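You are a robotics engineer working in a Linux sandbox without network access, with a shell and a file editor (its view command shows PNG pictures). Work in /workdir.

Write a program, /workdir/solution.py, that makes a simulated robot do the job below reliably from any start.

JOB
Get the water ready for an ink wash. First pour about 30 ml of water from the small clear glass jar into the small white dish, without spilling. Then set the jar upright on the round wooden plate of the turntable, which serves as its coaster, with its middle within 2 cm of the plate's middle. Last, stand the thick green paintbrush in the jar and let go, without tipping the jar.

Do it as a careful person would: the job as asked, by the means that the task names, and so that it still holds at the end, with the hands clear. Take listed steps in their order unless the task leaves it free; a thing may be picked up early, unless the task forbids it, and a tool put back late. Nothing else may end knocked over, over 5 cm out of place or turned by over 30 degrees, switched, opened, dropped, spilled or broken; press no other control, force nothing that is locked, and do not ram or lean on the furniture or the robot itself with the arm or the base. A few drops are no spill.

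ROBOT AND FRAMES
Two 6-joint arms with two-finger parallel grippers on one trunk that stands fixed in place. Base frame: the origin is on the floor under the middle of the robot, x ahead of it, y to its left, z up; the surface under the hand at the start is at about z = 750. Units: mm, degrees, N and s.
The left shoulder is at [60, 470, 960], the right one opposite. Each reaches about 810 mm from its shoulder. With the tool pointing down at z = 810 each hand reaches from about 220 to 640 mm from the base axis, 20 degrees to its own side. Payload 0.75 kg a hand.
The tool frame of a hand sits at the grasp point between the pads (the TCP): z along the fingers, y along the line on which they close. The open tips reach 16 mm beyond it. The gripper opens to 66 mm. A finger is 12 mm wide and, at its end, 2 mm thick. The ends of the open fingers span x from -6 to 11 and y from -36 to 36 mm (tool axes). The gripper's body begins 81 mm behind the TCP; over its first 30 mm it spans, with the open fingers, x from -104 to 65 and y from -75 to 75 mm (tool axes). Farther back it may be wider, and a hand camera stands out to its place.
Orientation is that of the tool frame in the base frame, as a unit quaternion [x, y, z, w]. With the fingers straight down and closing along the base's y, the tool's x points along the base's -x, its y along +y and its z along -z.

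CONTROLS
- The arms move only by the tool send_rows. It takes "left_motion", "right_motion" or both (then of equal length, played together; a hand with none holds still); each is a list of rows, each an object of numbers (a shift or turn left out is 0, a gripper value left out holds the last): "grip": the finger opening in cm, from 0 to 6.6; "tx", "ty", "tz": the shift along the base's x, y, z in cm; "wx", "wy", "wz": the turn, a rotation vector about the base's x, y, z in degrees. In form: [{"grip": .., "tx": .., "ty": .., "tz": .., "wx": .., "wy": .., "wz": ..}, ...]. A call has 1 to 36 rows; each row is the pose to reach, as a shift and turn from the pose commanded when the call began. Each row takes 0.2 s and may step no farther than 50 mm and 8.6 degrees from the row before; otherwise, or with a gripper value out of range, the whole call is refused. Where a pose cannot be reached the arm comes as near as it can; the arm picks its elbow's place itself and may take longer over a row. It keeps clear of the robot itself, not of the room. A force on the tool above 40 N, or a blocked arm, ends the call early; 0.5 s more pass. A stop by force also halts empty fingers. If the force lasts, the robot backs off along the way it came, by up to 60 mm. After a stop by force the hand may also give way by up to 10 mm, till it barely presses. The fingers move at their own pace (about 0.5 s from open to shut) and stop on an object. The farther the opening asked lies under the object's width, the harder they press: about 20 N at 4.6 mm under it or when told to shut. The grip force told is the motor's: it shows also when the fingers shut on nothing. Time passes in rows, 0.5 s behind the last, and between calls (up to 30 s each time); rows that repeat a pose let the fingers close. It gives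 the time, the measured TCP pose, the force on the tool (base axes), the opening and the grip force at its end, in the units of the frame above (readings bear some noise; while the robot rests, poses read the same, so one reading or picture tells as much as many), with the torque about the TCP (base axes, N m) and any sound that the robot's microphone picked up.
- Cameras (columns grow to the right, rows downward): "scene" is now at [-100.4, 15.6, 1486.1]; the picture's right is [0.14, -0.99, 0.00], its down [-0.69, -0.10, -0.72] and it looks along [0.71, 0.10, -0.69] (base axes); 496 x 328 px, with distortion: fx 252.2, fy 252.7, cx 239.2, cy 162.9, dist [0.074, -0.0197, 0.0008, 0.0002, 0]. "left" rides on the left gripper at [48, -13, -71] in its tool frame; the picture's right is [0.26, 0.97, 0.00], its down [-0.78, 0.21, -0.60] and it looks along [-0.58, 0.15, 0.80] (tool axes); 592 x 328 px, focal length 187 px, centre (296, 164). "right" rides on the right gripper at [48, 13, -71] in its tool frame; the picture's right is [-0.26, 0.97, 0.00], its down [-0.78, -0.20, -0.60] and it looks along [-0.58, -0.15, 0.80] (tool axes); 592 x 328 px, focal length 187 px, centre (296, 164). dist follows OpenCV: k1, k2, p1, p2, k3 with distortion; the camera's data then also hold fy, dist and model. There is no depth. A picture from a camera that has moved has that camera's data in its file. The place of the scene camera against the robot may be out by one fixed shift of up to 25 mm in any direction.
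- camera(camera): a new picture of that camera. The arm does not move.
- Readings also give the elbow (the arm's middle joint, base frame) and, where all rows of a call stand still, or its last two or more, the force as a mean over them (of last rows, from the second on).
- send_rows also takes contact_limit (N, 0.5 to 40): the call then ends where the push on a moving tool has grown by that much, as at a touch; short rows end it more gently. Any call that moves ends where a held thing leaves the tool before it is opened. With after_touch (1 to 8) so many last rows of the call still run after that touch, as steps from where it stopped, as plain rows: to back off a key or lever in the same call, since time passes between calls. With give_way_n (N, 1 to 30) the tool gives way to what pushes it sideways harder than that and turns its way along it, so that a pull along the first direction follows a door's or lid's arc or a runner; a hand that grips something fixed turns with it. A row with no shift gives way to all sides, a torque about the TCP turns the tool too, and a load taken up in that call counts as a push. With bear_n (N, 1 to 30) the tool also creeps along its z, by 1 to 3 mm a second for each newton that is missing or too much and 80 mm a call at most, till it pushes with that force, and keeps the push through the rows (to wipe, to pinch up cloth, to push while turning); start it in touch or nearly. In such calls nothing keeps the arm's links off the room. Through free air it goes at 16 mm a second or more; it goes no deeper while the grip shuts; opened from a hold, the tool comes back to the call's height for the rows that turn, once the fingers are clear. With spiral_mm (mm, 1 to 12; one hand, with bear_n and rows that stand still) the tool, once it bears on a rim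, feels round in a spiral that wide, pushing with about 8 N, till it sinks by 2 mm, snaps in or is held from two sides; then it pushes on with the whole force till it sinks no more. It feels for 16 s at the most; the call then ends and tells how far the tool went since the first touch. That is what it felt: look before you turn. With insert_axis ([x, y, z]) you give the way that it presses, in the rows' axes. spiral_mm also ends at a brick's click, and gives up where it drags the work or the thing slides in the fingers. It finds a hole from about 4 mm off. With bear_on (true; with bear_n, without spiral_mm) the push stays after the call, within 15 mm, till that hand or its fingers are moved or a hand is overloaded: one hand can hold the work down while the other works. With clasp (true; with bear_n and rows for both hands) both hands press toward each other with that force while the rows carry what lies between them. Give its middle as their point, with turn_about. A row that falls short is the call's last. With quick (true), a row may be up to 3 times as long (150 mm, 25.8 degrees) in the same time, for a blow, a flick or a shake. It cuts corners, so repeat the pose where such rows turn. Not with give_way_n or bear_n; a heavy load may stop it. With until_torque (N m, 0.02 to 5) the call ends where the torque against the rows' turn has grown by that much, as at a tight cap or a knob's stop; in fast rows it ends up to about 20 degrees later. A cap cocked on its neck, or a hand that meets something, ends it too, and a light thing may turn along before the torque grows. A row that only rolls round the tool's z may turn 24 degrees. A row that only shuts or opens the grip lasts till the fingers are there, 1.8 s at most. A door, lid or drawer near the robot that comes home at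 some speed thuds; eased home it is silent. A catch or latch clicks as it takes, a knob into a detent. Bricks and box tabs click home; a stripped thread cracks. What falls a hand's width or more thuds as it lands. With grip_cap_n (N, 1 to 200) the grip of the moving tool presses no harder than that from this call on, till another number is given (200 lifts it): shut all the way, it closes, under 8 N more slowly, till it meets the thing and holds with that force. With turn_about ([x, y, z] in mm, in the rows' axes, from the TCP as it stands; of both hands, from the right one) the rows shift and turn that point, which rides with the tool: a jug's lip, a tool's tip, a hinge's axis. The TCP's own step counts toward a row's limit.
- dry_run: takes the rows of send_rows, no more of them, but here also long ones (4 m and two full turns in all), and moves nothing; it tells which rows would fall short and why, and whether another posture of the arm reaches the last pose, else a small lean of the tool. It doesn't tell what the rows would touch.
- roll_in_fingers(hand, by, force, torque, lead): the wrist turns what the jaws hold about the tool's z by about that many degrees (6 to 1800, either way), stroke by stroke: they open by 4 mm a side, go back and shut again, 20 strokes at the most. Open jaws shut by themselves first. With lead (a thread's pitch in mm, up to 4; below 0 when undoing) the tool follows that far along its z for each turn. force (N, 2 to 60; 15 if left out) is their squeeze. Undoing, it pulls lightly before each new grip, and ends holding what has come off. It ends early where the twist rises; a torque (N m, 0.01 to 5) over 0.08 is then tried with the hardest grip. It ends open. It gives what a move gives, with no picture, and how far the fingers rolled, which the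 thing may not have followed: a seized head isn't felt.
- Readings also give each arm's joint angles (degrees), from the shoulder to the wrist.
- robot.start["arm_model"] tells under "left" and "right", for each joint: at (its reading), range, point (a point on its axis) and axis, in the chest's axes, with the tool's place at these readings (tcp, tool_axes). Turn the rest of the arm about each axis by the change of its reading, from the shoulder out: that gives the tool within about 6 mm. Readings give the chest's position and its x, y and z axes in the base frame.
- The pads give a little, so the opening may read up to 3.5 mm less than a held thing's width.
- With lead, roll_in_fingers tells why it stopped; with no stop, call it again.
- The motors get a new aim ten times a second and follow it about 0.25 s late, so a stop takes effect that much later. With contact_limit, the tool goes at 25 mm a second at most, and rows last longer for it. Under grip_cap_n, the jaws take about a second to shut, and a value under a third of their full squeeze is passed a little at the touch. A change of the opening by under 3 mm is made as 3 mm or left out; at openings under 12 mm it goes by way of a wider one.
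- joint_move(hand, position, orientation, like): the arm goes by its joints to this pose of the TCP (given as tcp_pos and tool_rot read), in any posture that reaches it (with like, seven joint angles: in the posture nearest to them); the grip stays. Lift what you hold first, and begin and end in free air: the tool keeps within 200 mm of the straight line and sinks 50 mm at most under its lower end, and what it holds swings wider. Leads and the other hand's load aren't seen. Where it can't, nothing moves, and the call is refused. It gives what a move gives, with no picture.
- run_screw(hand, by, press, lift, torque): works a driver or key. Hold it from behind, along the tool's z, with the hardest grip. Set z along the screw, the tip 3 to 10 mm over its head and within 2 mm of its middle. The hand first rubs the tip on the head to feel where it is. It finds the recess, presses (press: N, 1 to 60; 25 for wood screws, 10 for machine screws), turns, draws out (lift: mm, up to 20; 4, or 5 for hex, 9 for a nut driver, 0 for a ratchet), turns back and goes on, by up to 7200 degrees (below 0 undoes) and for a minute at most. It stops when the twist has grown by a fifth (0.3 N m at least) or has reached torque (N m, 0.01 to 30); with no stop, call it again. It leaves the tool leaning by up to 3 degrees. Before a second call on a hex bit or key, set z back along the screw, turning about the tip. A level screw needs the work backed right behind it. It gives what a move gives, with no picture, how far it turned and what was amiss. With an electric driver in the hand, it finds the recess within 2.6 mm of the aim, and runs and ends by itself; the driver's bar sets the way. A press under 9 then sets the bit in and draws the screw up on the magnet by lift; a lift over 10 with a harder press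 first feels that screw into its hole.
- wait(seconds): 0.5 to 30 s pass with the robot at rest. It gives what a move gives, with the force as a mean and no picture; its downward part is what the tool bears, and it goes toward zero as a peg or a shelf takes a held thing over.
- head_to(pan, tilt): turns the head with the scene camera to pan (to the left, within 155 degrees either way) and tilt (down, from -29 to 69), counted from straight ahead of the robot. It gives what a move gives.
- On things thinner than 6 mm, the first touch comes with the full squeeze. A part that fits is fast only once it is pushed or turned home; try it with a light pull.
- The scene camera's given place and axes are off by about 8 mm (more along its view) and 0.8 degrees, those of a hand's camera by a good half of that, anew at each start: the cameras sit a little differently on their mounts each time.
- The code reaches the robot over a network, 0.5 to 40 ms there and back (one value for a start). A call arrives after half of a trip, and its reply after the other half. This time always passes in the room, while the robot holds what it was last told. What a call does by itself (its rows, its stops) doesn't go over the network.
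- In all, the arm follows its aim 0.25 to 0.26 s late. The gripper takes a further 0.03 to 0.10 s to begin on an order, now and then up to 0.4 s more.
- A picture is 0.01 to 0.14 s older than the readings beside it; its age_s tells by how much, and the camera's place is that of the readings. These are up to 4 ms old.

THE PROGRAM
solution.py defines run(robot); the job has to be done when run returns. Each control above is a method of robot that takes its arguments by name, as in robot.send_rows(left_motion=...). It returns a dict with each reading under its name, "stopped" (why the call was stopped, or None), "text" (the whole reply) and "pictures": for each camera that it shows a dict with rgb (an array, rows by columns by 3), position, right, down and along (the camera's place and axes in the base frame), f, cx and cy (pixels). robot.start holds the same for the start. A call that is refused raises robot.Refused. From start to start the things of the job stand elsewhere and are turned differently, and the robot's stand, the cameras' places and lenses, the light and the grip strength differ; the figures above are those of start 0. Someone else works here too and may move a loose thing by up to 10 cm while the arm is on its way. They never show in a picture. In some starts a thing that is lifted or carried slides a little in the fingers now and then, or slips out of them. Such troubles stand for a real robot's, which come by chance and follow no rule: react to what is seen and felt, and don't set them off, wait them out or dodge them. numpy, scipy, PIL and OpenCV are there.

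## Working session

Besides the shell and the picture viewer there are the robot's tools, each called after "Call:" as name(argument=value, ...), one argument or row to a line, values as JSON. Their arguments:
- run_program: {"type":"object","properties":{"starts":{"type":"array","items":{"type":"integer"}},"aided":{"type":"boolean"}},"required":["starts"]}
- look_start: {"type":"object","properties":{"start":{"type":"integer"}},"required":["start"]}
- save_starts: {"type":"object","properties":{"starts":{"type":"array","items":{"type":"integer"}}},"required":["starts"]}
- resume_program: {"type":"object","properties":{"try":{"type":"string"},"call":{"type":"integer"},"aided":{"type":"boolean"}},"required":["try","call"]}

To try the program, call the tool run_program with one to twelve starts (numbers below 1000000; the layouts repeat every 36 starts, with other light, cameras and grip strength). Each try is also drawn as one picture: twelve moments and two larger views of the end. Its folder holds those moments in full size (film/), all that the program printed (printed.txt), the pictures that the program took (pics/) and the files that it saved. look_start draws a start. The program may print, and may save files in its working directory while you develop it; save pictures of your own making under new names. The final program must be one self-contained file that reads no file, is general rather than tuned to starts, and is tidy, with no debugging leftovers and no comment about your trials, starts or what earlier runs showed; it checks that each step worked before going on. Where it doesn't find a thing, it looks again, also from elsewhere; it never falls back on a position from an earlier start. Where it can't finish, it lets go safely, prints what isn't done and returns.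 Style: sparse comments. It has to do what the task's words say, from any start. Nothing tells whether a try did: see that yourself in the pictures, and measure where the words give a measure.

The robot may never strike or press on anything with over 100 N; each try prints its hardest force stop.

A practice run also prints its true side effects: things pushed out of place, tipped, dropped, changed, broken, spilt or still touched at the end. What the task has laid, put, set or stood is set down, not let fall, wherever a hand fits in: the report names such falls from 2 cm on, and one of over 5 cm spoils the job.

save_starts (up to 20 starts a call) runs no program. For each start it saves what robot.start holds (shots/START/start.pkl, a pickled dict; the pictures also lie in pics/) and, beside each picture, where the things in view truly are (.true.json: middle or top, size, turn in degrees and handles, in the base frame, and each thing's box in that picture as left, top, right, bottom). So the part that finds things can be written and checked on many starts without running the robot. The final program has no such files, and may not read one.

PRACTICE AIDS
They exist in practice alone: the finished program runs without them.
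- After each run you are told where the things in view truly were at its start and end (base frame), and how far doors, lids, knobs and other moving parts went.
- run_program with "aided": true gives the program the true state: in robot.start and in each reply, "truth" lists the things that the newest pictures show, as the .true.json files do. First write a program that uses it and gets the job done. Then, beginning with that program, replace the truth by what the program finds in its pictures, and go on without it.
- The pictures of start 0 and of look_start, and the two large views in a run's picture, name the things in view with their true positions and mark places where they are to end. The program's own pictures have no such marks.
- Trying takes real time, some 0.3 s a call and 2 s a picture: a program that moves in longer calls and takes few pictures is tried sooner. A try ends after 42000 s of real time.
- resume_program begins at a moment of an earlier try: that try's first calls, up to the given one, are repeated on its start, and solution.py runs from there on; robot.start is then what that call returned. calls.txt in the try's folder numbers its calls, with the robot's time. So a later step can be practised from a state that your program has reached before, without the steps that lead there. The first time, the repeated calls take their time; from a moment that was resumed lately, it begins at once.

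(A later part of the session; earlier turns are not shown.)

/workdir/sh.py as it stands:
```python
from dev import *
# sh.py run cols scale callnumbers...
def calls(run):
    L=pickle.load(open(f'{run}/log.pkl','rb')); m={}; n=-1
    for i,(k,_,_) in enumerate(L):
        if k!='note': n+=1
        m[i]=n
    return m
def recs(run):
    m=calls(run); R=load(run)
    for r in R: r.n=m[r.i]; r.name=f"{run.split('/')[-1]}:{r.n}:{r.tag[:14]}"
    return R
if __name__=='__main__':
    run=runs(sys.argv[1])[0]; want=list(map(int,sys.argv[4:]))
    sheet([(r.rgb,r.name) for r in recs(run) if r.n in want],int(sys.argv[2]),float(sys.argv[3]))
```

View /workdir/v/a.png

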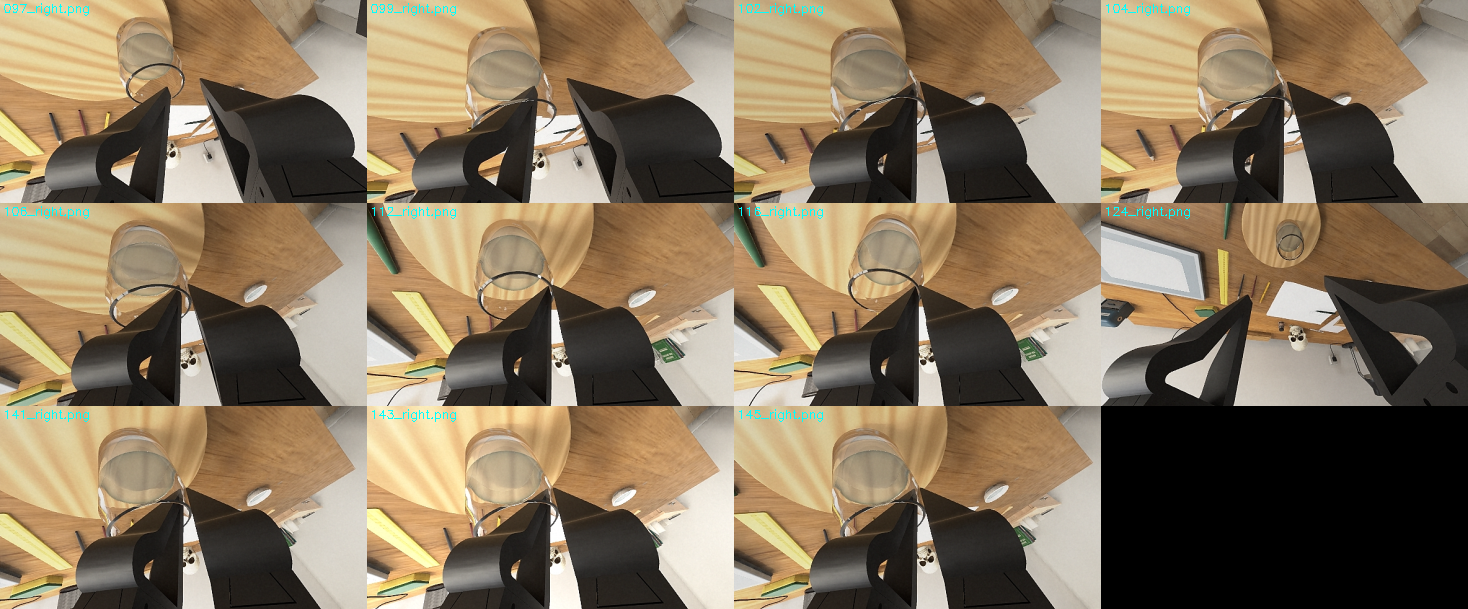

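```bash
cd /workdir && wc -l p/*.py && cat p/e_job.py
```

```text
  204 p/a_arm.py
  105 p/b_view.py
  149 p/c_ring.py
   64 p/d_brush.py
  747 p/e_job.py
  226 p/old_d_jar.py
   22 p/x_data1.py
    8 p/x_data2.py
    7 p/x_pass.py
    8 p/x_pour.py
    6 p/x_resume.py
   15 p/x_run.py
   16 p/x_top.py
   48 p/z_spy.py
 1625 total


PLATE_TOP = TABLE + PLATE.height
# Points on the jar's outside, from the middle of its rim, with z along its axis.
JAR_SKIN = np.concatenate([circles(-depth * UP, UP, 31 if depth < 12 else 35, 24) for depth in np.linspace(0, 87, 30)])
MOUTH, ML_PER_MM = 28.3, 3.57
WANTED, ENOUGH = 30, 25
# A short, brisk dip keeps the water from running down the glass. It has to pass the level that is to remain.
DIP, OVERSHOOT = (0.3, 0.45, 0.6, 0.72, 0.83, 0.92, 1, 1, 0.4), 4.9
AHEAD, GAP = -16, 5
# The jar travels so low that, should it slip, it comes to stand while its rim is still between the fingers.
LOW, OVER = 11, 16
PINCH_LEAN, PINCH_FLARE, PINCH_DEPTH = 25, 15, 18
BRUSH_GRIP, BRUSH_SLANT = 125, 9
POURING, PLACING, STANDING = "pouring the water", "setting the jar on the plate", "standing the brush in the jar"


class Lost(Exception):
    """A thing is no longer where it was seen or held."""


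def lattice(*ranges):
    """All sums of multiples of these vectors, each given with its greatest multiple."""
    counts = np.meshgrid(*(np.arange(-most, most + 1) for _, most in ranges))
    return sum(count.reshape(-1, 1) * step for count, (step, _) in zip(counts, ranges))


def square(step, most):
    return lattice(*((step * axis, most) for axis in np.eye(3)[:2]))


def cube(step, most):
    return lattice(*((step * axis, most) for axis in np.eye(3)))


def apart(a, b):
    return norm(flat(a - b))


def solve(matrix, values):
    return np.linalg.lstsq(matrix, values, rcond=None)[0]


def brim_tilt(depth):
    """The tilt at which water that stands `depth` below the jar's rim comes to its lip."""
    return np.degrees(np.arctan2(depth, MOUTH))


# How the jar sits in a hand: the middle of its rim and its axis in tool axes, the fingers' opening, how well it showed.
Hold = namedtuple("Hold", "arm rim axis width seen")


class Job:
    def __init__(self, robot):
        readings = dict(robot.start)
        self.robot = robot
        self.left, self.right = Arm(robot, "left", readings), Arm(robot, "right", readings)
        self.done = set()
        self.places = {}
        self.hold = None
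        self.brush_rest = None
        self.brush_lifted = False
        self.first_depth = None
        self.faint_dish = None
        self.tip_axis = None
        self.dips = 0

    # Looking

    def park(self, arm):
        p, spot = arm.pose()[0], vec(300, 400 * arm.side, 1060)
        if p[2] < 960:
            arm.move(vec(*p[:2], 970))
        if norm(p - spot) > 30:
            arm.move(spot, leaning(arm.outward(spot), 15), 66)

    def other(self, arm):
        return self.right if arm is self.left else self.left

    def ground(self, point):
        return PLATE_TOP if PLATE in self.places and apart(point, self.places[PLATE]) < PLATE.radius else TABLE

    def see(self, view, kind, near=None, within=None, least=0.62):
        """The best sight of the thing, or None. A fainter one will do where the thing is expected."""
        def merit(sight):
            return sight.seen + 0.12 * (near is not None and apart(sight.centre, near) < 30)

        sights = kind.find(view, near, within)
        if kind is JAR:
            # The edges of the dish can pass for the jar's rim.
            dish = self.see(view, DISH, least=0.88)
            sights += kind.find(view, near, within, PLATE_TOP)
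            sights = [s for s in sights if not dish or view.beside(s.centre, dish.centre) > 32]
        return max((s for s in sights if merit(s) > least), key=merit, default=None)

    def note(self, arm, kind, sight):
        self.places[kind] = arm.level(sight, (self.ground(sight.centre) if kind is JAR else TABLE) + kind.height)
        return self.places[kind]

    def search(self, arm, kind, distance=200):
        """Look where the thing was, then all over the work area, and confirm it from close by."""
        sweep = [vec(x, y * arm.side, 800) for x, y in
                 ((430, 230), (530, 90), (370, 60), (470, -80), (570, 280), (330, 330), (640, 120), (470, 420))]
        last = [self.places[kind]] if kind in self.places else []
        self.park(self.other(arm))
        for (far, yaw), spot in product(((300, 0), (240, -30)), last + sweep):
            arm.move(*arm.viewpoint(spot, far, yaw=yaw * arm.side), 66)
            view = View(arm)
            for thing in (JAR, DISH, PLATE):
                glimpse = thing is not kind and thing not in self.places and self.see(view, thing)
                if glimpse:
                    self.places[thing] = glimpse.centre
            sight = self.see(view, kind, self.places.get(kind))
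            if sight:
                arm.move(*arm.viewpoint(sight.centre, distance))
                view = View(arm)
                sight = self.see(view, kind, sight.centre, 130, 0.7)
            if sight:
                self.note(arm, kind, sight)
                return view, sight
        raise Failed(f"the {kind.name} is not to be seen")

    # Moving with care

    def go(self, arm, p, R, **options):
        """Move with a load. A stop is tried once more, unless the fingers are empty."""
        for _ in range(2):
            if arm.settle(p, R, **options) and arm.width() > 1.5:
                return
            if arm.width() < 1.5:
                break
        raise Lost

    def hover(self, arm, p, R):
        if arm.reaches(*arm.pose()):
            self.go(arm, p + 11 * UP, R, within=2.5, step=6, spin=2)

    def touch_down(self, arm, p, give, expected):
        """Lower the tool to p and on, till the soft arm stays `give` mm behind its command.

        Friction also holds it back, so it takes more while the tool is over `expected` mm above p.
        """
        behind = 0
        while behind < give + max(0, arm.pose()[0][2] - p[2] - expected):
            aim = arm.pose()[0] + 4 * arm.downward()
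            if aim[2] < p[2] - 25:
                raise Lost
            if not arm.move(aim, step=2):
                break
            behind = max(0, behind + min(4, arm.pose()[0][2] - aim[2]) - 0.5)
        say('down', arm.pose()[0] - p, behind) #dbg

    def release(self, arm, opening=28):
        self.hold = self.brush_rest = None
        arm.move(grip=opening, hold=2)
        p, R = arm.pose()
        for _ in range(3):
            if arm.move(p - 70 * R[:, 2], step=10):
                break

    # The jar

    def pinch_pose(self, arm, rim):
        """The jar is wider than the hand, so its wall is pinched, along the slope from neck to shoulder."""
        out = arm.outward(rim)
        wall, flare = rim - JAR.radius * arm.side * np.cross(UP, out), turn(-arm.side * PINCH_FLARE * out)
        # More lean gives the reach for a far plate, but shows the rim more nearly edge on.
        least = PINCH_LEAN + np.interp(apart(self.places[PLATE], arm.shoulder), (705, 735), (0, 5))
        for lean in np.arange(least, 56, 2):
            R = flare @ leaning(out, lean)
            tips = wall + PINCH_DEPTH * flare @ (out * sin(lean) / cos(lean) / 2 - UP)
            p = tips - R @ vec(3.5, 0, 16)
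            if arm.reaches(p, R) and arm.reaches(p - 100 * R[:, 2], R):
                return p, R
        raise Failed("the jar is out of reach")

    def approach_jar(self, arm):
        """Bring the fingers to just above the jar. Gives the water's depths below the rim, as gauged on the way."""
        rim, depths = self.places[JAR], []
        for back in (100, 70, 45):
            for _ in range(4):
                p, R = self.pinch_pose(arm, rim)
                arm.move(p - back * R[:, 2], R, 28, step=20)
                view = View(arm)
                sight = self.see(view, JAR, rim, 120)
                if not sight:
                    break
                water = JAR.gauge(view, sight)
                say('water', water.depth, water.wet, swing(sight.normal, water.normal)) #dbg
                if water.wet > 0.5:
                    sight = water
                    depths.append(water.depth)
                before, rim = rim, self.note(arm, JAR, sight)
                if norm(rim - before) < back / 4:
                    break
            else:
                raise Lost
            if not sight and back < 100:
                raise Lost
        return depths

    def take_jar(self, arm):
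        rim = self.places[JAR]
        for most in (16, 13, 8):
            p, R = self.pinch_pose(arm, rim)
            arm.move(p, R, step=8)
            view = View(arm)
            sight = JAR.follow(view, rim, UP, cube(1.1, 6), tilt=4)
            if sight.seen < 0.6:
                # Seen nearly edge on, the rim tells less than the water's edge.
                water = JAR.gauge(view, sight._replace(centre=rim, normal=UP))
                sight = water if water.wet > 0.55 else sight
            rim = sight.centre
            miss = self.pinch_pose(arm, rim)[0] - arm.pose()[0]
            say('in', sight.seen, sight.wet, miss, swing(UP, sight.normal), arm.lift[2], arm.offsets) #dbg
            if max(sight.seen, sight.wet) < 0.45 or norm(miss) > most:
                raise Lost
            if abs(miss @ R[:, 1]) < 4 and norm(flat(miss)) < 5 and -2 < miss[2] < 4.5:
                break
        p, R = arm.pose()
        self.hold = Hold(arm, (rim - p) @ R, UP @ R, 0, 1)
        arm.move(grip=0, hold=4)
        self.watch_jar(standing=True)
        lifted = arm.pose()[0] + (LOW + 1) * UP
        self.go(arm, lifted, None, within=4, step=5)
        if self.ground(rim) == TABLE and apart(rim, self.roomy(rim)) > 4:
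            self.go(arm, lifted + self.roomy(rim) - rim, None, within=4, step=8)
        self.watch_jar()
        self.check_grip(-1)

    def rim(self):
        p, R = self.hold.arm.pose()
        return p + R @ self.hold.rim

    def tilt(self):
        return norm(swing(UP, self.hold.arm.pose()[1] @ self.hold.axis))

    def watch_jar(self, standing=False):
        """Measure anew how the jar sits in the fingers. While it still stands, it cannot have slid far."""
        def credit(sight):
            # A finger's edge can pass for the rim of a jar that has moved up into the hand, which it never does.
            return sight.seen * (standing or (sight.centre - rim) @ R[:, 2] > -7)

        arm = self.hold.arm
        if arm.width() < 1.5:
            raise Lost
        view, (p, R) = View(arm), arm.pose()
        rim, axis, inward = self.rim(), R @ self.hold.axis, R[:, 1]
        out = np.cross(inward, axis)
        sight, slid = JAR.fit(view, rim, axis, axis, pinched=True), False
        if standing:
            sight = JAR.follow(view, rim, axis, cube(1.1, 6), p, square(3, 1), pinched=True)
        elif credit(sight) < 0.85 * self.hold.seen or abs(arm.width() - self.hold.width) > 0.25:
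            turns = lattice((4 * inward, 4), (3.5 * out, 4)) + 7 * arm.side * arm.outward(rim)
            shifts = lattice((axis, 13), (1.6 * out, 4), (inward, 2)) - 9 * axis
            rival = JAR.follow(view, rim, axis, shifts, p, turns, tilt=8, pinched=True)
            slid = credit(rival) > credit(sight) + 0.15
            sight = rival if slid else sight
        seen = credit(sight)
        water = sight #dbg
        if sight.normal[2] > cos(36):
            water = JAR.gauge(view, sight, np.arange(33, 52, 0.5), lattice((2 * inward, 3), (2 * out, 3)), True)
            sight = water if water.wet > 0.45 and credit(water) else sight
        elif not (slid and seen > 0.55):
            # Without the water's edge the rim tells the axis poorly, so that is kept unless the jar has slid.
            sight = JAR.fit(view, sight.centre, axis, axis, tilt=0.02, pinched=True)
        say('held', seen, (sight.centre - p) @ R, 'axis', sight.normal @ R * 57.3, 'tilt', norm(swing(UP, sight.normal)), 'w', arm.width(), 'wet', water.wet, water.depth, 'true', [SPY.truth.get('water jar', {}).get(k) for k in ('centre', 'tilt')]) #dbg
        self.hold = self.hold._replace(width=arm.width())
        if seen < 0.2:
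            raise Lost
        self.hold = Hold(arm, (sight.centre - p) @ R, sight.normal @ R, arm.width(), seen)
        return view

    def has_slid(self):
        return abs(self.hold.arm.width() - self.hold.width) > 0.15

    def check_grip(self, most):
        """The jar has to be taken anew once its rim has slid to `most` mm beyond the TCP."""
        if self.has_slid():
            self.watch_jar()
        if self.hold.rim[2] > most:
            say('slid too far') #dbg
            raise Lost

    def check_steady(self, before):
        """A jar that has shifted while being tipped would pour too soon or too late."""
        self.check_grip(1)
        if norm(self.hold.rim - before.rim) > 5.5 or abs(self.hold.width - before.width) > 1.2:
            raise Lost

    def jar_pose(self, point, out, tilt=0.0, lip=False):
        """Tool pose that has the middle of the rim, or the lip, at this point; and the jar's skin then."""
        arm, rim, axis = self.hold[:3]
        jar = turn(-arm.side * tilt * out) @ axes(UP, out)
        R = jar @ axes(axis, np.cross(vec(0, 1, 0), axis)).T
        centre = point - lip * JAR.radius * arm.side * jar[:, 1]
        return centre - R @ rim, R, centre + JAR_SKIN @ jar.T

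    def upright_pose(self, spot, height):
        return self.jar_pose(vec(*spot[:2], height), self.hold.arm.outward(spot))[:2]

    def rise_needed(self, skin, margin):
        """How far the jar has to go up to clear table, dish and plate."""
        ground = np.full(len(skin), TABLE)
        for kind in (DISH, PLATE):
            over = np.linalg.norm((skin - self.places[kind])[:, :2], axis=1) < kind.radius + margin
            ground[over] = np.maximum(ground[over], TABLE + kind.height + 1)
        return np.max(ground - skin[:, 2])

    def roomy(self, spot):
        """The nearest spot on the table at which the jar has room beside dish and plate."""
        for kind in (DISH, PLATE):
            away = flat(spot - self.places[kind])
            spot = spot + unit(away) * max(0, kind.radius + 54 - norm(away))
        return spot

    def carry(self, goal, most):
        """Take the jar upright to above the goal, round what is in the way and no higher than need be."""
        arm, start = self.hold.arm, self.rim()
        spots = np.linspace(start, goal, int(apart(start, goal) / 70) + 2)[1:-1]
        if self.ground(start) == self.ground(goal) == PLATE_TOP:
            spots = []
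        for spot in [*map(self.roomy, spots), goal]:
            rim = self.rim()
            if apart(rim, spot) < 8:
                continue
            if apart(rim, start) > 8:
                self.watch_jar()
                self.check_grip(most)
            floor = min(self.ground(rim), self.ground(spot)) + JAR.height
            height = max(self.rise_needed(flat(place) + JAR_SKIN, 8) for place in np.linspace(rim, spot, 20))
< truncated lines 347-454 >
...lting(0, 28))
            self.watch_dish(10, 0.12)
            self.check_steady(upright)
            arm.follow(self.tilting(28, brim - 10))
            self.watch_jar()
            self.check_steady(upright)
            SPY.truth and say('  tilt', self.tilt(), SPY.truth['water jar']['tilt'], 'jar-dish error', self.rim() - 43 * arm.pose()[1] @ self.hold.axis - self.places[DISH] + 12.5 * UP - (vec(*SPY.truth['water jar']['centre']) - SPY.truth['mixing dish']['centre']), self.tip_axis * 10) #dbg
            self.go(arm, *self.pour_pose(brim - 6, AHEAD, GAP), step=4, spin=1.5)
            self.check_steady(upright)
            say('ready', self.tilt(), SPY.truth.get('water jar', {}).get('tilt'), 'brim', brim, 'peak', peak, 'depth', depth, 'amount', amount) #dbg
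            self.dips += 1
            tilts = [brim - 2] + [brim + part * (peak - brim) for part in DIP] + [brim - 4]
            if arm.follow([self.pour_pose(tilt, AHEAD, GAP) for tilt in tilts] + self.tilting(brim - 10, 35)):
                self.watch_jar()
        finally:
            if arm.width() > 1.5:
                arm.follow(self.tilting(min(self.tilt(), brim - 10), 0))

    def gauge_dish(self):
        """How much water the dish holds, or None if no water's edge shows in it."""
        for distance in (200, 170, 230):
            water = DISH.gauge(*self.search(self.left, DISH, distance))
            if not self.dips:
                return 0
            say('GAUGE', water.wet, water.depth, DISH.volume(water.depth)) #dbg
            if water.wet > 0.75 and 4 < water.depth < 21:
                return DISH.volume(water.depth)
        return None

    def pour(self):
        arm = self.left
        if PLATE not in self.places or not self.dips:
            self.search(arm, PLATE, 300)
        while True:
            poured = self.gauge_dish()
            if poured is not None and poured >= ENOUGH:
                break
            if self.dips > 3:
                raise Failed("too little water has gone into the dish")
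            self.search(arm, JAR)
            depths = self.approach_jar(arm)
            if not depths:
                raise Lost
            depth = np.median(depths)
            if not self.dips:
                self.first_depth = depth
            if poured is None:
                poured = (depth - self.first_depth) * ML_PER_MM
                if poured >= ENOUGH:
                    break
            self.take_jar(arm)
            self.dip(depth, WANTED - poured)
            water = DISH.gauge(*self.watch_dish(16, 0))
            say('EARLY', water.seen, water.wet, water.depth, DISH.volume(water.depth)) #dbg
            if water.wet > 0.5 and DISH.volume(water.depth) < ENOUGH - 2:
                self.put_aside()
            else:
                self.put_on_plate()
        print(f"The dish holds about {poured:.0f} ml.")

    # The jar on the plate

    def jar_offset(self):
        """How far the jar stands from the plate's middle, as one picture shows them both."""
        arm = self.right
        self.park(self.left)
        for distance in (300, 340, 320):
            arm.move(*arm.viewpoint(self.places[PLATE] + 30 * UP, distance), 66)
            view = View(arm)
            plate, jar = self.see(view, PLATE, self.places[PLATE], 120), self.see(view, JAR, self.places[PLATE], 120)
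            if plate and jar:
                offset = flat(turn(swing(plate.normal, UP)) @ (jar.centre - plate.centre))
                self.note(arm, PLATE, plate)
                say('offset', offset, SPY.truth and vec(*SPY.truth['water jar']['centre']) - SPY.truth['turntable plate']['centre']) #dbg
                return offset
        raise Lost

    def jar_hand(self):
        """The right hand centres the jar where the left one has fallen short, unless it is out of its reach."""
        jar = self.places[JAR]
        return self.left if self.ground(jar) == TABLE and apart(jar, self.right.shoulder) > 640 else self.right

    def place_jar(self):
        for _ in range(5):
            try:
                self.search(self.jar_hand(), JAR)
            except Failed:
                self.search(self.other(self.jar_hand()), JAR)
            arm = self.jar_hand()
            if self.ground(self.places[JAR]) == TABLE:
                self.search(arm, PLATE, 300)
                self.search(arm, JAR)
            elif norm(self.jar_offset()) < 11:
                return
            self.approach_jar(arm)
            self.take_jar(arm)
            self.put_on_plate()
        raise Failed("the jar is off the plate's middle")

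    # The brush

    def see_brush(self, near, within):
        """The lying brush, or None. One that shows through the jar may be standing in it, and does not count."""
        view, jar = View(self.right), self.places[JAR] - 35 * UP
        brush = lying_brush(view, flat(near) + (self.ground(near) + 7) * UP, within)
        say('brush', brush and (brush.tip + 95 * brush.along, brush.along * 57.3), SPY.truth.get('ink brush', {}).get('centre')) #dbg
        if brush and min(view.beside(brush.tip + place * brush.along, jar) for place in (FERRULE_END, 190)) > 45:
            return brush
        return None

    def search_brush(self):
        arm, plate = self.right, self.places[PLATE]
        for x, y in ((0, -150), (-100, -150), (80, -180), (0, -270), (-110, -270), (-150, 0), (-60, 160), (110, -20)):
            spot = vec(plate[0] + x, plate[1] + y, TABLE)
            arm.move(*arm.viewpoint(spot, 330), 66)
            brush = self.see_brush(spot, 280)
            if brush:
                return brush
        raise Failed("the brush is not to be seen")

    def approach_brush(self):
        arm, brush = self.right, self.search_brush()
        for height in (140, 85):
            for _ in range(3):
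                before = brush.tip + BRUSH_GRIP * brush.along
                arm.move(before + height * UP - (30 + 0.3 * height) * brush.along, axes(-UP, -brush.along), 44)
                seen = self.see_brush(before, 200)
                brush = seen or brush
                if norm(brush.tip + BRUSH_GRIP * brush.along - before) < 20:
                    break
        return brush

    def pinch_brush(self, brush, place):
        """Shut the fingers on the lying brush, `place` mm from its tip."""
        arm, grip, across = self.right, brush.tip + place * brush.along, np.cross(UP, brush.along)
        # The hand leans away from the plate, with the fingertips down at the table.
        R = axes(sin(6) * across * np.sign(across @ (self.places[PLATE] - grip)) - cos(6) * UP, -brush.along)
        p = flat(grip) + (self.ground(grip) + 1.5) * UP - R @ vec(3.5, 0, 16.5)
        arm.move(vec(*p[:2], arm.pose()[0][2]), R, 27)
        for _ in range(3):
            arm.settle(p - 24 * R[:, 2], R, step=15)
            seen = brush_near(View(arm), brush, across)
            if not seen:
                raise Lost
            miss = (seen.tip + seen.along * ((grip - seen.tip) @ seen.along) - grip) @ across
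            say('aside', miss, seen.along * 57.3, arm.pose()[0] + 24 * R[:, 2] - p) #dbg
            if abs(miss) > 15:
                raise Lost
            grip, p = grip + miss * across, p + miss * across
            if abs(miss) < 3:
                break
        self.hover(arm, p, R)
        self.touch_down(arm, p, 3, -3)
        self.brush_rest = p, R
        if not arm.move(grip=0, hold=4):
            arm.move(grip=0, hold=4)

    def take_brush(self):
        def room(place):
            return apart(brush.tip + place * brush.along, plate) - PLATE.radius

        def ease(place):
            return arm.reaches(brush.tip + place * brush.along, axes(-UP, -brush.along), 590), room(place)

        arm, plate, brush = self.right, self.places[PLATE], self.approach_brush()
        if -15 < room(BRUSH_GRIP) < 28:
            # With no room for a finger beside the plate, the brush is first drawn away by one end.
            self.pinch_brush(brush, max((42, 172), key=ease))
            p, R = self.brush_rest
            self.brush_rest = p + 45 * unit(flat(brush.tip + BRUSH_GRIP * brush.along - plate)), R
            self.lay_brush_back()
            self.release(arm)
            brush = self.approach_brush()
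        self.pinch_brush(brush, BRUSH_GRIP)
        self.go(arm, arm.pose()[0] + 30 * UP, None, within=8, step=8)
        say('width', arm.width()) #dbg
        if not 4 < arm.width() < 14:
            raise Lost

    def brush_pose(self, tip, out):
        """Tool pose that holds the brush nearly upright, its top leaning toward `out`, with its tip there."""
        R = axes(out * cos(BRUSH_SLANT) - UP * sin(BRUSH_SLANT), -UP)
        return tip - R @ vec(3.5 + BRUSH_GRIP, 0, 10), R

    def lay_brush_back(self):
        arm, (p, R) = self.right, self.brush_rest
        if arm.pose()[0][2] > p[2] + 60:
            self.go(arm, vec(*arm.pose()[0][:2], self.places[JAR][2] + BRUSH_GRIP + 45), None, within=10, step=16)
            self.go(arm, vec(*p[:2], arm.pose()[0][2]), None, within=10, step=16)
            self.go(arm, p + 130 * UP, R, within=10, step=16, spin=5)
        self.hover(arm, p, R)
        self.touch_down(arm, p, 3, -3)

    def watch_mouth(self, least):
        """The left hand's pictures of the jar's mouth from several sides, each with the middle of the mouth."""
        eye, jar = self.left, self.places[JAR]
        for yaw, distance, lean in ((15, 240, 40), (-30, 240, 40), (-5, 215, 35), (-40, 220, 40), (25, 220, 35)):
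            eye.move(*eye.viewpoint(jar + 30 * UP, distance, lean, yaw), 66)
            view = View(eye)
            sights = [s for s in JAR.find(view, jar, 70, PLATE_TOP)
                      if s.seen > least and apart(s.centre, jar) < 55 and abs(s.centre[2] - jar[2]) < 16]
            say('mouth', [(s.centre - jar, round(s.seen, 2)) for s in sights]) #dbg
            if sights:
                yield view, max(sights, key=lambda s: s.seen).centre

    def hanging_brush(self, along):
        """The held brush, with its tip counted from the middle of the mouth, from two lines of sight."""
        normals, offsets, heights = [], [], []
        for view, mouth in self.watch_mouth(0.55):
            brush = brush_near(view, Brush(mouth + 25 * along, along), unit(np.cross(along, mouth - view.eye)))
            if not brush:
                continue
            ferrule = brush.tip + FERRULE_END * brush.along
            sight_line = unit(ferrule - view.eye)
            normals.append(unit(np.cross(sight_line, brush.along)))
            heights.append(np.cross(sight_line, normals[-1]))
            offsets.append((normals[-1] @ (ferrule - mouth), heights[-1] @ (ferrule - mouth)))
            say('  line', brush.tip - mouth, swing(along, brush.along)) #dbg
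            if norm(np.cross(normals[0], normals[-1])) > sin(20):
                ferrule = solve(np.r_[normals, 0.3 * np.array(heights)], np.ravel(offsets * vec(1, 0.3), "F"))
                along = unit(solve(np.r_[normals, 0.1 * np.eye(3)], np.r_[np.zeros(len(normals)), along]))
                return Brush(ferrule - FERRULE_END * along, along)
        self.done.discard(PLACING)
        raise Lost

    def brush_in_jar(self):
        stands = any(brush_stands(view, mouth) for view, mouth in self.watch_mouth(0.4))
        say('end', stands, [SPY.truth.get('ink brush', {}).get(k) for k in ('centre', 'tilt', 'foot_top_z')]) #dbg
        self.park(self.left)
        return stands

    def place_brush(self):
        if self.brush_lifted and self.brush_in_jar():
            return
        arm, jar = self.right, self.places[JAR]
        # Turned aside from the forearm's line, where the wrist would lock.
        out = turn(35 * UP) @ arm.outward(jar)
        along = UP * cos(BRUSH_SLANT) + out * sin(BRUSH_SLANT)
        self.take_brush()
        self.brush_lifted = True
        p, R = arm.pose()
        if R[:, 0] @ out > 0:
            # Taken the other way round, it is first turned back above the jar's height.
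            self.go(arm, vec(*p[:2], jar[2] + 40), None, within=10, step=16)
            self.go(arm, arm.pose()[0], leaning(arm.outward(p), 0), within=10)
        self.go(arm, *self.brush_pose(vec(*arm.pose()[0][:2], jar[2] + 35), out), within=10, step=16, spin=5)
        self.go(arm, *self.brush_pose(jar + 35 * along, out), within=4, step=16, spin=4)
        for _ in range(4):
            brush = self.hanging_brush(along)
            miss = 15 * brush.along - brush.tip
            say('hang', brush.tip, brush.along * 57.3, 'miss', miss, [SPY.truth.get('ink brush', {}).get(k) for k in ('centre', 'tilt', 'foot_top_z')], SPY.truth.get('water jar', {}).get('centre'), jar) #dbg
            if brush.along[2] < cos(25):
                raise Lost
            above = arm.pose()[0] + miss
            self.go(arm, above, None, within=3, step=8)
            if norm(miss) < 14:
                break
        else:
            raise Lost
        self.go(arm, above - (15 + JAR.height - 5) * brush.along, None, within=8, step=8)
        View(self.left); say('low', [SPY.truth.get('ink brush', {}).get(k) for k in ('centre', 'tilt', 'foot_top_z')]) #dbg
        self.release(arm, 40)
        self.park(arm)
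        if not self.brush_in_jar():
            raise Lost

    # When something has slipped or was moved

    def free_hands(self):
        """Set down what is still held, and take both hands up."""
        if self.hold:
            if self.hold.arm.width() > 1.5:
                self.put_aside()
            else:
                self.places[JAR] = self.rim()
                self.release(self.hold.arm)
        if self.brush_rest:
            self.park(self.left)
            if self.right.width() > 1.5:
                self.lay_brush_back()
            self.release(self.right)
        for arm in (self.left, self.right):
            p = arm.pose()[0]
            if p[2] < 930:
                arm.move(vec(*p[:2], 940), step=15)

    def attempt(self, work, tries):
        for _ in range(tries):
            try:
                self.free_hands()
                return work()
            except (Lost, self.robot.Refused):
                say('RECOVER', _tb.format_exc().split('\n')[-4:-2], [f.name for f in _tb.extract_tb(__import__('sys').exc_info()[2])]); print('recover', SPY.n, [f.name for f in _tb.extract_tb(__import__('sys').exc_info()[2])][2:]) #dbg
                continue
        raise Failed("things kept slipping or moving")

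    def work(self):
        for name, step in ((POURING, self.pour), (PLACING, self.place_jar), (STANDING, self.place_brush)):
            if name not in self.done:
                step()
                self.done.add(name)
        if norm(self.jar_offset()) > 20:
            self.done.discard(PLACING)
            raise Failed("the jar has been pushed off the plate's middle")
        self.park(self.right)

    def withdraw(self):
        self.park(self.right)
        self.park(self.left)
```

```bash
cd /workdir && cat runs/057_start375/printed.txt | head -50; sed -n 1,400p runs/057_start375/calls.txt | cut -c1-150 | sed -n 130,260p
```

```text
The dish holds about 29 ml.
130 192.4 s camera
131 195.7 s send_rows
132 195.8 s camera
133 198.9 s send_rows
134 199.0 s camera
135 202.3 s send_rows
136 202.3 s camera
137 203.9 s send_rows
138 203.9 s camera
139 204.9 s send_rows
140 204.9 s camera
141 206.0 s send_rows
142 207.4 s send_rows
143 208.1 s send_rows
144 208.8 s send_rows
145 208.9 s camera
146 210.0 s send_rows
147 210.8 s send_rows
148 211.5 s send_rows
149 212.7 s send_rows
150 213.8 s send_rows
151 215.0 s send_rows
152 216.1 s send_rows
153 217.3 s send_rows
154 219.0 s send_rows
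155 220.4 s send_rows
156 222.8 s send_rows
157 224.2 s send_rows
158 226.3 s send_rows
159 229.7 s send_rows
160 229.7 s camera
161 232.3 s send_rows
162 232.3 s camera
163 234.3 s send_rows
164 234.3 s camera
165 236.6 s send_rows
166 236.6 s camera
167 239.8 s send_rows
168 239.8 s camera
169 243.7 s send_rows
170 245.3 s send_rows
171 245.3 s camera
172 246.7 s send_rows
173 246.7 s camera
174 247.7 s send_rows
175 247.7 s camera
176 248.6 s send_rows
177 250.0 s send_rows
178 250.7 s send_rows
179 251.5 s send_rows
180 251.5 s camera
181 252.3 s send_rows
182 252.3 s camera
183 253.5 s send_rows
184 254.4 s send_rows
185 255.4 s send_rows
186 256.5 s send_rows
187 257.6 s send_rows
188 258.8 s send_rows
189 259.9 s send_rows
190 261.1 s send_rows
191 262.8 s send_rows
192 264.2 s send_rows
193 265.1 s send_rows
194 269.7 s send_rows
195 272.4 s send_rows
196 275.8 s send_rows
197 275.8 s camera
198 278.3 s send_rows
199 278.3 s camera
200 279.8 s send_rows
201 280.6 s send_rows
202 282.7 s send_rows
203 282.8 s camera
204 285.2 s send_rows
205 285.2 s camera
206 286.3 s send_rows
207 287.1 s send_rows
208 290.2 s send_rows
209 291.6 s send_rows
210 293.7 s send_rows
211 294.5 s send_rows
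212 298.0 s send_rows
213 300.3 s send_rows
214 300.3 s camera
215 304.0 s send_rows
216 305.9 s send_rows
217 306.0 s camera
218 310.1 s send_rows
```

```bash
cd /workdir && sed -n 340,456p p/e_job.py; cat p/x_run.py
```

```text
    def lift_clear(self):
        """A jar that has slid down onto the plate would turn it, if it were moved sideways there."""
        arm, rim, tilt = self.hold.arm, self.rim(), self.tilt()
        gap = rim[2] - JAR.height * cos(tilt) - 35 * sin(tilt) - PLATE_TOP
        say('gap', gap, tilt) #dbg
        if self.ground(rim) == PLATE_TOP and gap < 4:
            self.go(arm, arm.pose()[0] + (LOW - gap) * UP, None, within=4, step=5)

    def set_down(self, goal):
        arm = self.hold.arm
        for _ in range(2):
            self.lift_clear()
            p, R = self.upright_pose(goal, self.ground(goal) + JAR.height)
            self.hover(arm, p, R)
            if not self.has_slid():
                break
            self.watch_jar()
        self.touch_down(arm, p, 4.5, 5)
        self.places[JAR] = self.rim()
        say('put', [SPY.truth.get('water jar', {}).get(k) for k in ('centre', 'tilt')]) #dbg
        self.release(arm)

    def put_aside(self):
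        """Set the jar down about where it is, but not on the plate's edge."""
        goal = self.rim()
        if apart(goal, self.places[PLATE]) > 85:
            goal = self.roomy(goal)
        self.carry(goal, np.inf)
        self.set_down(goal)

    def landing(self):
        """The spot on the plate that is as near its middle as the hand reaches."""
        arm, plate = self.hold.arm, self.places[PLATE]
        spots = [plate - short * arm.outward(plate) for short in range(0, 69, 2)]
        top = PLATE_TOP + JAR.height + OVER
        return next((spot for spot in spots if arm.reaches(*self.upright_pose(spot, top), 584)), spots[-1])

    def put_on_plate(self):
        self.carry(self.landing(), 6)
        plate = PLATE.follow(self.watch_jar(), self.places[PLATE], UP, square(2, 12), tilt=0.02)
        say('plate', plate.seen, plate.centre - self.places[PLATE], SPY.truth and self.rim() - plate.centre - vec(*SPY.truth['water jar']['centre']) + SPY.truth['turntable plate']['centre'], 'short', apart(self.landing(), self.places[PLATE])) #dbg
        if plate.seen > 0.3 and abs(plate.centre[2] - PLATE_TOP) < 10:
            self.places[PLATE] = vec(*plate.centre[:2], PLATE_TOP)
        if apart(self.rim(), self.places[PLATE]) > 78:
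            self.carry(self.landing(), 6)
        self.set_down(self.landing())

    # Pouring

    def choose_tip_axis(self):
        """The jar tips about the arm's line to the dish, turned till the jar's bottom misses the plate."""
        dish = self.places[DISH]
        for yaw in range(0, 25, 2):
            self.tip_axis = turn(-yaw * UP) @ self.left.outward(dish)
            if apart(dish - 100 * np.cross(UP, self.tip_axis), self.places[PLATE]) > PLATE.radius + 50:
                break
        say('yaw', yaw) #dbg

    def pour_pose(self, tilt, ahead, gap, margin=1):
        """The jar's lip is `ahead` of the dish's middle, and the jar `gap` above what it would touch."""
        p, R, skin = self.jar_pose(self.places[DISH] + ahead * np.cross(UP, self.tip_axis), self.tip_axis, tilt, True)
        return p + UP * (self.rise_needed(skin, margin) + gap), R

    def tilting(self, first, last):
        tilts = np.linspace(first, last, int(abs(last - first) / 2.5) + 2)
        aheads = np.interp(tilts, (0, 28, 48), (-75, -31, AHEAD))
        return [self.pour_pose(tilt, ahead, LOW - tilt / 15, 6) for tilt, ahead in zip(tilts, aheads)]

    def watch_dish(self, reach, least):
        """Measure jar and dish in one picture. At least so much of the dish has to show near its place."""
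        view = self.watch_jar()
        sight = DISH.follow(view, self.places[DISH], UP, cube(2, reach // 2), tilt=0.02)
        say('dish', sight.seen, sight.centre - self.places[DISH]) #dbg
        if sight.seen < least:
            raise Lost
        return view, sight

    def aim_at_dish(self):
        """Correct the dish's place. Against white paper it shows faintly; then a new look has to find it unmoved."""
        dish = self.places[DISH]
        view, sight = self.watch_dish(24, 0.15)
        if sight.seen > 0.35:
            line = sight.centre - view.eye
            self.places[DISH] = view.eye + line * (dish[2] - view.eye[2]) / line[2]
        elif self.faint_dish is None or apart(self.faint_dish, dish) > 20:
            self.faint_dish = dish
            raise Lost

    def dip(self, depth, amount):
        """Pour this amount from the jar, whose water stands `depth` below its rim."""
        arm, dish = self.left, self.places[DISH]
        brim, peak = brim_tilt(depth), brim_tilt(depth + amount / ML_PER_MM) + OVERSHOOT
        self.choose_tip_axis()
        self.carry(dish - 105 * np.cross(UP, self.tip_axis), 1)
        self.aim_at_dish()
        self.check_grip(1)
        upright = self.hold
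        try:
            arm.follow(self.tilting(0, 28))
            self.watch_dish(10, 0.12)
            self.check_steady(upright)
            arm.follow(self.tilting(28, brim - 10))
            self.watch_jar()
            self.check_steady(upright)
            SPY.truth and say('  tilt', self.tilt(), SPY.truth['water jar']['tilt'], 'jar-dish error', self.rim() - 43 * arm.pose()[1] @ self.hold.axis - self.places[DISH] + 12.5 * UP - (vec(*SPY.truth['water jar']['centre']) - SPY.truth['mixing dish']['centre']), self.tip_axis * 10) #dbg
            self.go(arm, *self.pour_pose(brim - 6, AHEAD, GAP), step=4, spin=1.5)
            self.check_steady(upright)
            say('ready', self.tilt(), SPY.truth.get('water jar', {}).get('tilt'), 'brim', brim, 'peak', peak, 'depth', depth, 'amount', amount) #dbg
            self.dips += 1
            tilts = [brim - 2] + [brim + part * (peak - brim) for part in DIP] + [brim - 4]
            if arm.follow([self.pour_pose(tilt, AHEAD, GAP) for tilt in tilts] + self.tilting(brim - 10, 35)):
                self.watch_jar()
        finally:
            if arm.width() > 1.5:
                arm.follow(self.tilting(min(self.tilt(), brim - 10), 0))



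def run(robot):
    job = Job(robot)
    try:
        job.attempt(job.work, 24)
    except Failed as trouble:
        print(f"Stopped: {trouble}.")
        try:
            job.attempt(job.withdraw, 3)
        except Failed:
            print("A hand could not set its load down.")
    for name in (POURING, PLACING, STANDING):
        if name not in job.done:
            print(f"Not done: {name}.")
```

```bash
cd /workdir && cat p/a_arm.py; sed -n 92,131p runs/057_start375/calls.txt; ls runs/057_start375
```

```text
"""Pour water from the jar into the dish, set the jar on the turntable, stand the brush in it.

Lengths are in mm, angles in degrees, volumes in ml.
"""
from collections import namedtuple
from itertools import product

import cv2
import numpy as np
from scipy.optimize import least_squares
from scipy.spatial.transform import Rotation

UP = np.array([0.0, 0.0, 1.0])
TABLE = 750.0


class Failed(Exception):
    pass


def vec(*values):
    return np.array(values, float)


def norm(v):
    return float(np.linalg.norm(v))


def unit(v):
    return np.asarray(v, float) / norm(v)


def flat(v):
    return vec(v[0], v[1], 0)


def sin(angle):
    return np.sin(np.radians(angle))


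def cos(angle):
    return np.cos(np.radians(angle))


def turn(rotvec):
    return Rotation.from_rotvec(np.radians(rotvec)).as_matrix()


def rotvec(matrix):
    return np.degrees(Rotation.from_matrix(matrix).as_rotvec())


def swing(a, b):
    """Rotation vector of the shortest turn from direction a to direction b."""
    axis = np.cross(a, b)
    return axis / (norm(axis) + 1e-12) * np.degrees(np.arctan2(norm(axis), a @ b))


def axes(z, x):
    z = unit(z)
    x = unit(x - z * (x @ z))
    return np.stack([x, np.cross(z, x), z], 1)


def leaning(out, lean):
    """Tool axes for fingers that point down and, by `lean`, toward `out`."""
    return axes(out * sin(lean) - UP * cos(lean), -out)


class Arm:
    JOINTS = [0, 1, 3, 4, 5, 6]
    # How far friction holds each joint behind its command.
    LAG = vec(0.15, 1.25, 0.6, 0.25, 0.25, 0.25)

    def __init__(self, robot, name, readings):
        self.robot, self.name, self.readings = robot, name, readings
        self.side = 1 if name == "left" else -1
        model, chest = robot.start["arm_model"][name], vec(*robot.start["chest position"])
        self.zero, self.limits, points, spins = (
            np.array(model[key], float)[self.JOINTS] for key in ("at", "range", "point", "axis"))
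        self.points = points + chest
        self.spins = spins / np.linalg.norm(spins, axis=1)[:, None]
        self.tool = model["tcp"] + chest, turn(rotvec(np.transpose(model["tool_axes"])))
        self.shoulder = chest + vec(60, 470 * self.side, 0)
        self.heading = np.zeros(6)
        self.mounts = []
        # What the camera has shown of the readings' errors: in each joint, and in height besides.
        self.offsets, self.doubt, self.lift = np.zeros(6), np.diag(vec(0, 1, 1, 3, 2, 2) ** 2), np.zeros(3)

    def read(self, key):
        return np.array(self.readings[f"{self.name}_{key}"], float)

    def joints(self):
        return self.read("joint angles")[self.JOINTS] + self.offsets

    def pose(self):
        (p0, R0, _, _), (p, R, _, _) = self.forward(self.joints() - self.offsets), self.forward(self.joints())
        tool = Rotation.from_quat(self.read("tool_rot")).as_matrix()
        return self.read("tcp_pos") + p - p0 + self.lift, R @ R0.T @ tool

    def level(self, sight, top):
        """Learn from this sight of a level circle at height `top`. Gives its centre."""
        before, (_, _, points, spins) = self.pose(), self.forward(self.joints())
        effect = np.c_[spins[:, :2], np.radians(np.cross(spins, sight.centre - points)[:, 2])].T
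        miss = np.r_[swing(sight.normal, UP)[:2], top - (sight.centre - self.lift)[2]]
        gain = self.doubt @ effect.T @ np.linalg.inv(effect @ self.doubt @ effect.T + np.diag(vec(0.7, 0.7, 4) ** 2))
        self.offsets = self.offsets + gain @ miss
        self.doubt = self.doubt - gain @ effect @ self.doubt + np.diag(vec(0, 0.05, 0.05, 0.1, 0.1, 0.1) ** 2)
        p, R = self.pose()
        centre = p + R @ before[1].T @ (sight.centre - before[0])
        self.lift = self.lift + UP * (top - centre[2])
        return vec(*centre[:2], top)

    def width(self):
        return float(self.read("gripper_width"))

    def forward(self, joints):
        R, t, points, spins = np.eye(3), np.zeros(3), [], []
        for point, spin, step in zip(self.points, self.spins, turn(self.spins * (joints - self.zero)[:, None])):
            points.append(R @ point + t)
            spins.append(R @ spin)
            R, t = R @ step, t + R @ (point - step @ point)
        return R @ self.tool[0] + t, R @ self.tool[1], np.array(points), np.array(spins)

    def inverse(self, p, R, joints=None):
        joints, p = self.joints() if joints is None else joints, p - self.lift
        for _ in range(80):
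            at, S, points, spins = self.forward(joints)
            miss = np.r_[p - at, 200 * np.radians(rotvec(R @ S.T))]
            if norm(miss) < 0.05:
                break
            J = np.r_[np.cross(spins, at - points).T, 200 * spins.T]
            step = np.degrees(J.T @ np.linalg.solve(J @ J.T + 25 * np.eye(6), miss))
            joints = np.clip(joints + step * min(1, 15 / np.abs(step).max()), *self.limits.T)
        return joints

    def reaches(self, p, R, stretch=568):
        return norm(p - 200 * R[:, 2] - self.shoulder) < stretch

    def downward(self):
        """Straight down or, at full stretch, the way that the shoulder alone swings the hand."""
        p, R = self.pose()
        _, _, points, spins = self.forward(self.joints())
        way = np.cross(spins[1], p - self.lift - 200 * R[:, 2] - points[1])
        return -UP if self.reaches(p, R) else -way / way[2]

    def follow(self, poses, grip=None):
        """Play the poses, one a row, with each joint led by its lag. True if nothing stopped it."""
        joints = rest = self.inverse(*self.pose())
        p0, R0 = self.forward(joints - self.offsets + self.heading * self.LAG)[:2]
        rows = [np.zeros(6)]
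        for p, R in poses:
            joints = self.inverse(p, R, joints)
            moves = np.abs(joints - rest) > 0.08
            self.heading = np.where(moves, np.sign(joints - rest), self.heading)
            rest = np.where(moves, joints, rest)
            p, R = self.forward(joints - self.offsets + self.heading * self.LAG)[:2]
            row = np.r_[p - p0, rotvec(R @ R0.T)]
            size = max(norm(row[:3] - rows[-1][:3]) / 48, norm(rotvec(turn(row[3:]) @ turn(-rows[-1][3:]))) / 8.3)
            rows += list(np.linspace(rows[-1], row, int(size) + 2)[1:])
        motion = [dict(zip(("tx", "ty", "tz", "wx", "wy", "wz"), map(float, row / vec(10, 10, 10, 1, 1, 1))))
                  for row in rows[1:]]
        if grip is not None:
            motion[0]["grip"] = grip / 10
        reply = self.robot.send_rows(**{f"{self.name}_motion": motion})
        self.readings.update(reply)
        if reply["stopped"]:
            self.heading = np.zeros(6)
        return not reply["stopped"]

    def move(self, p=None, R=None, grip=None, step=35, spin=6, hold=0):
        """Go along a straight line, by `step` mm and `spin` degrees a row, and stay for `hold` rows."""
        p0, R0 = self.pose()
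        p, R = p0 if p is None else p, R0 if R is None else R
        twist = rotvec(R @ R0.T)
        count = int(max(norm(p - p0) / step, norm(twist) / spin)) + 1
        parts = np.r_[np.arange(1, count + 1) / count, np.ones(hold)]
        poses = [(p0 + part * (p - p0), turn(part * twist) @ R0) for part in parts]
        return all(self.follow(poses[i:i + 24], grip) for i in range(0, len(poses), 24))

    def settle(self, p, R, within=2.0, **options):
        """Move, and make up for what the soft joints have missed. At full stretch that would only make them hunt."""
        for _ in range(3):
            if not self.move(p, R, **options):
                return False
            if norm(self.pose()[0] - p) < within or not self.reaches(*self.pose()):
                break
        return True

    def outward(self, point):
        return unit(flat(point - self.shoulder))

    def viewpoint(self, point, distance, lean=15, yaw=0):
        """A pose that shows the point in the part of the picture which the fingers leave free."""
        for lean in range(lean, 76, 5):
            R = turn(yaw * UP) @ leaning(self.outward(point), lean)
            p = point - R @ (vec(48, -13 * self.side, -71) + distance * unit([-0.22, 0.05 * self.side, 1]))
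            if self.reaches(p, R):
                break
        return p, R

    def picture(self):
        return self.robot.camera(camera=self.name)["pictures"][self.name]["rgb"]

92 139.9 s camera
93 142.3 s send_rows
94 143.4 s send_rows
95 144.4 s send_rows
96 144.4 s camera
97 146.8 s send_rows
98 148.0 s send_rows
99 149.1 s send_rows
100 150.4 s send_rows
101 152.6 s send_rows
102 154.1 s send_rows
103 154.1 s camera
104 157.4 s send_rows
105 157.5 s camera
106 160.6 s send_rows
107 160.7 s camera
108 163.8 s send_rows
109 163.8 s camera
110 167.2 s send_rows
111 167.3 s camera
112 171.1 s send_rows
113 171.2 s camera
114 176.0 s send_rows
115 176.0 s camera
116 178.0 s send_rows
117 178.1 s camera
118 179.9 s send_rows
119 179.9 s camera
120 181.3 s send_rows
121 181.3 s camera
122 182.7 s send_rows
123 183.8 s send_rows
124 185.0 s send_rows
125 186.1 s send_rows
126 187.3 s send_rows
127 188.6 s send_rows
128 190.8 s send_rows
129 192.3 s send_rows
130 192.4 s camera
131 195.7 s send_rows
calls.txt
film
film.png
pics
printed.txt
solution.py
```

```bash
cd /workdir && cat mk.sh && cat t40.py && cat says.py && ./mk.sh && head -c 300 solution.py && ls runs/057_start375/pics | tr '\n' ' '
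```

```text
#!/bin/sh
cd /workdir; cat p/a_arm.py p/b_view.py p/c_ring.py p/d_brush.py p/e_job.py p/${1:-x_run}.py p/z_spy.py > solution.py; python3 -m py_compile solution.py
from sh import *
for run in runs(*sys.argv[1:]):
    L=pickle.load(open(run+'/log.pkl','rb')); n=-1; last=None; out=[]
    for k,a,o in L:
        if k=='note': continue
        n+=1
        t=o.get('truth') or []; t=t.get('things',t) if isinstance(t,dict) else t
        for x in t:
            if x['name']=='turntable':
                v=x.get('turn',x.get('yaw'))
                if last is None: keys=x
                if last is not None and v!=last: out.append(f"{n}:{a['tag'][:9]}:{v+90:.0f}")
                last=v
    print(run[5:],' '.join(out))
print(keys)
from dev import *
import re
pat=sys.argv[1]
for run in runs(*sys.argv[2:]):
    print('==',run)
    for k,o in notes(run):
        if k=='say' and re.search(pat,o): print(o.replace('array','').replace('np.float64','').replace('  ',' ').replace('  ',' '))
"""Pour water from the jar into the dish, set the jar on the turntable, stand the brush in it.

Lengths are in mm, angles in degrees, volumes in ml.
"""
from collections import namedtuple
from itertools import product

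import cv2
import numpy as np
from scipy.optimize import least_squares
from scipy000_left.json 000_left.png 000_right.json 000_right.png 000_scene.json 000_scene.png 003_left.json 003_left.png 006_left.json 006_left.png 008_left.json 008_left.png 011_left.json 011_left.png 013_left.json 013_left.png 016_left.json 016_left.png 018_left.json 018_left.png 021_left.json 021_left.png 023_left.json 023_left.png 026_left.json 026_left.png 028_left.json 028_left.png 031_left.json 031_left.png 033_left.json 033_left.png 035_left.json 035_left.png 038_left.json 038_left.png 040_left.json 040_left.png 043_left.json 043_left.png 045_left.json 045_left.png 049_left.json 049_left.png 051_left.json 051_left.png 054_left.json 054_left.png 056_left.json 056_left.png 059_left.json 059_left.png 061_left.json 061_left.png 064_left.json 064_left.png 077_left.json 077_left.png 079_left.json 079_left.png 084_right.json 084_right.png 087_right.json 087_right.png 089_right.json 089_right.png 092_right.json 092_right.png 094_right.json 094_right.png 097_right.json 097_right.png 099_right.json 099_right.png 102_right.json 102_right.png 104_right.json 104_right.png 106_right.json 106_right.png 112_right.json 112_right.png 116_right.json 116_right.png 124_right.json 124_right.png 127_right.json 127_right.png 129_right.json 129_right.png 131_right.json 131_right.png 134_right.json 134_right.png 136_right.json 136_right.png 138_right.json 138_right.png 141_right.json 141_right.png 143_right.json 143_right.png 145_right.json 145_right.png 155_right.json 155_right.png 157_right.json 157_right.png 160_right.json 160_right.png 162_right.json 162_right.png 164_right.json 164_right.png 166_right.json 166_right.png 171_right.json 171_right.png 188_left.json 188_left.png 190_left.json 190_left.png 192_left.json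 192_left.png 195_left.json 195_left.png 197_left.json 197_left.png 200_right.json 200_right.png 202_right.json 202_right.png 204_right.json 204_right.png 210_right.json 210_right.png 212_right.json 212_right.png 228_left.json 228_left.png 231_left.json 231_left.png 235_left.json 235_left.png 237_left.json 237_left.png 247_left.json 247_left.png 250_right.json 250_right.png 
```

Call:
run_program(
  starts=[375],
  aided=true,
)

```text
start 375: the program ran to its end; ended at 212 s after 146 calls; force stops 0; side effects: none; picture: runs/058_start375/film.png
truly, at the start (base frame, mm): water jar middle [402.0, 96.0, 794.0], turned -1.0 degrees; mixing dish middle [547.0, 302.0, 765.0], turned -78.0 degrees; turntable top [470.0, -150.0, 795.0], turned -90.0 degrees; ink brush middle [470.0, -300.0, 756.0], turned -90.0 degrees; turntable plate middle [470.0, -150.0, 788.0], turned to -0.0 degrees (shut 0.0, open 360.0)
truly, at the end (base frame, mm): water jar middle [471.0, -151.0, 839.0], turned -21.0 degrees; mixing dish middle [547.0, 302.0, 765.0], turned -78.0 degrees; turntable top [470.0, -150.0, 795.0], turned -102.0 degrees; ink brush middle [473.0, -132.0, 880.0], turned -101.0 degrees; turntable plate middle [470.0, -150.0, 788.0], turned to -11.6 degrees (shut 0.0, open 360.0)
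truly, parts that move: turntable plate turns from 0 (shut) to 360 (open) degrees: -0 at the start, -11.6 to -0 on the way, -11.6 at the end
The dish holds about 28 ml.
```

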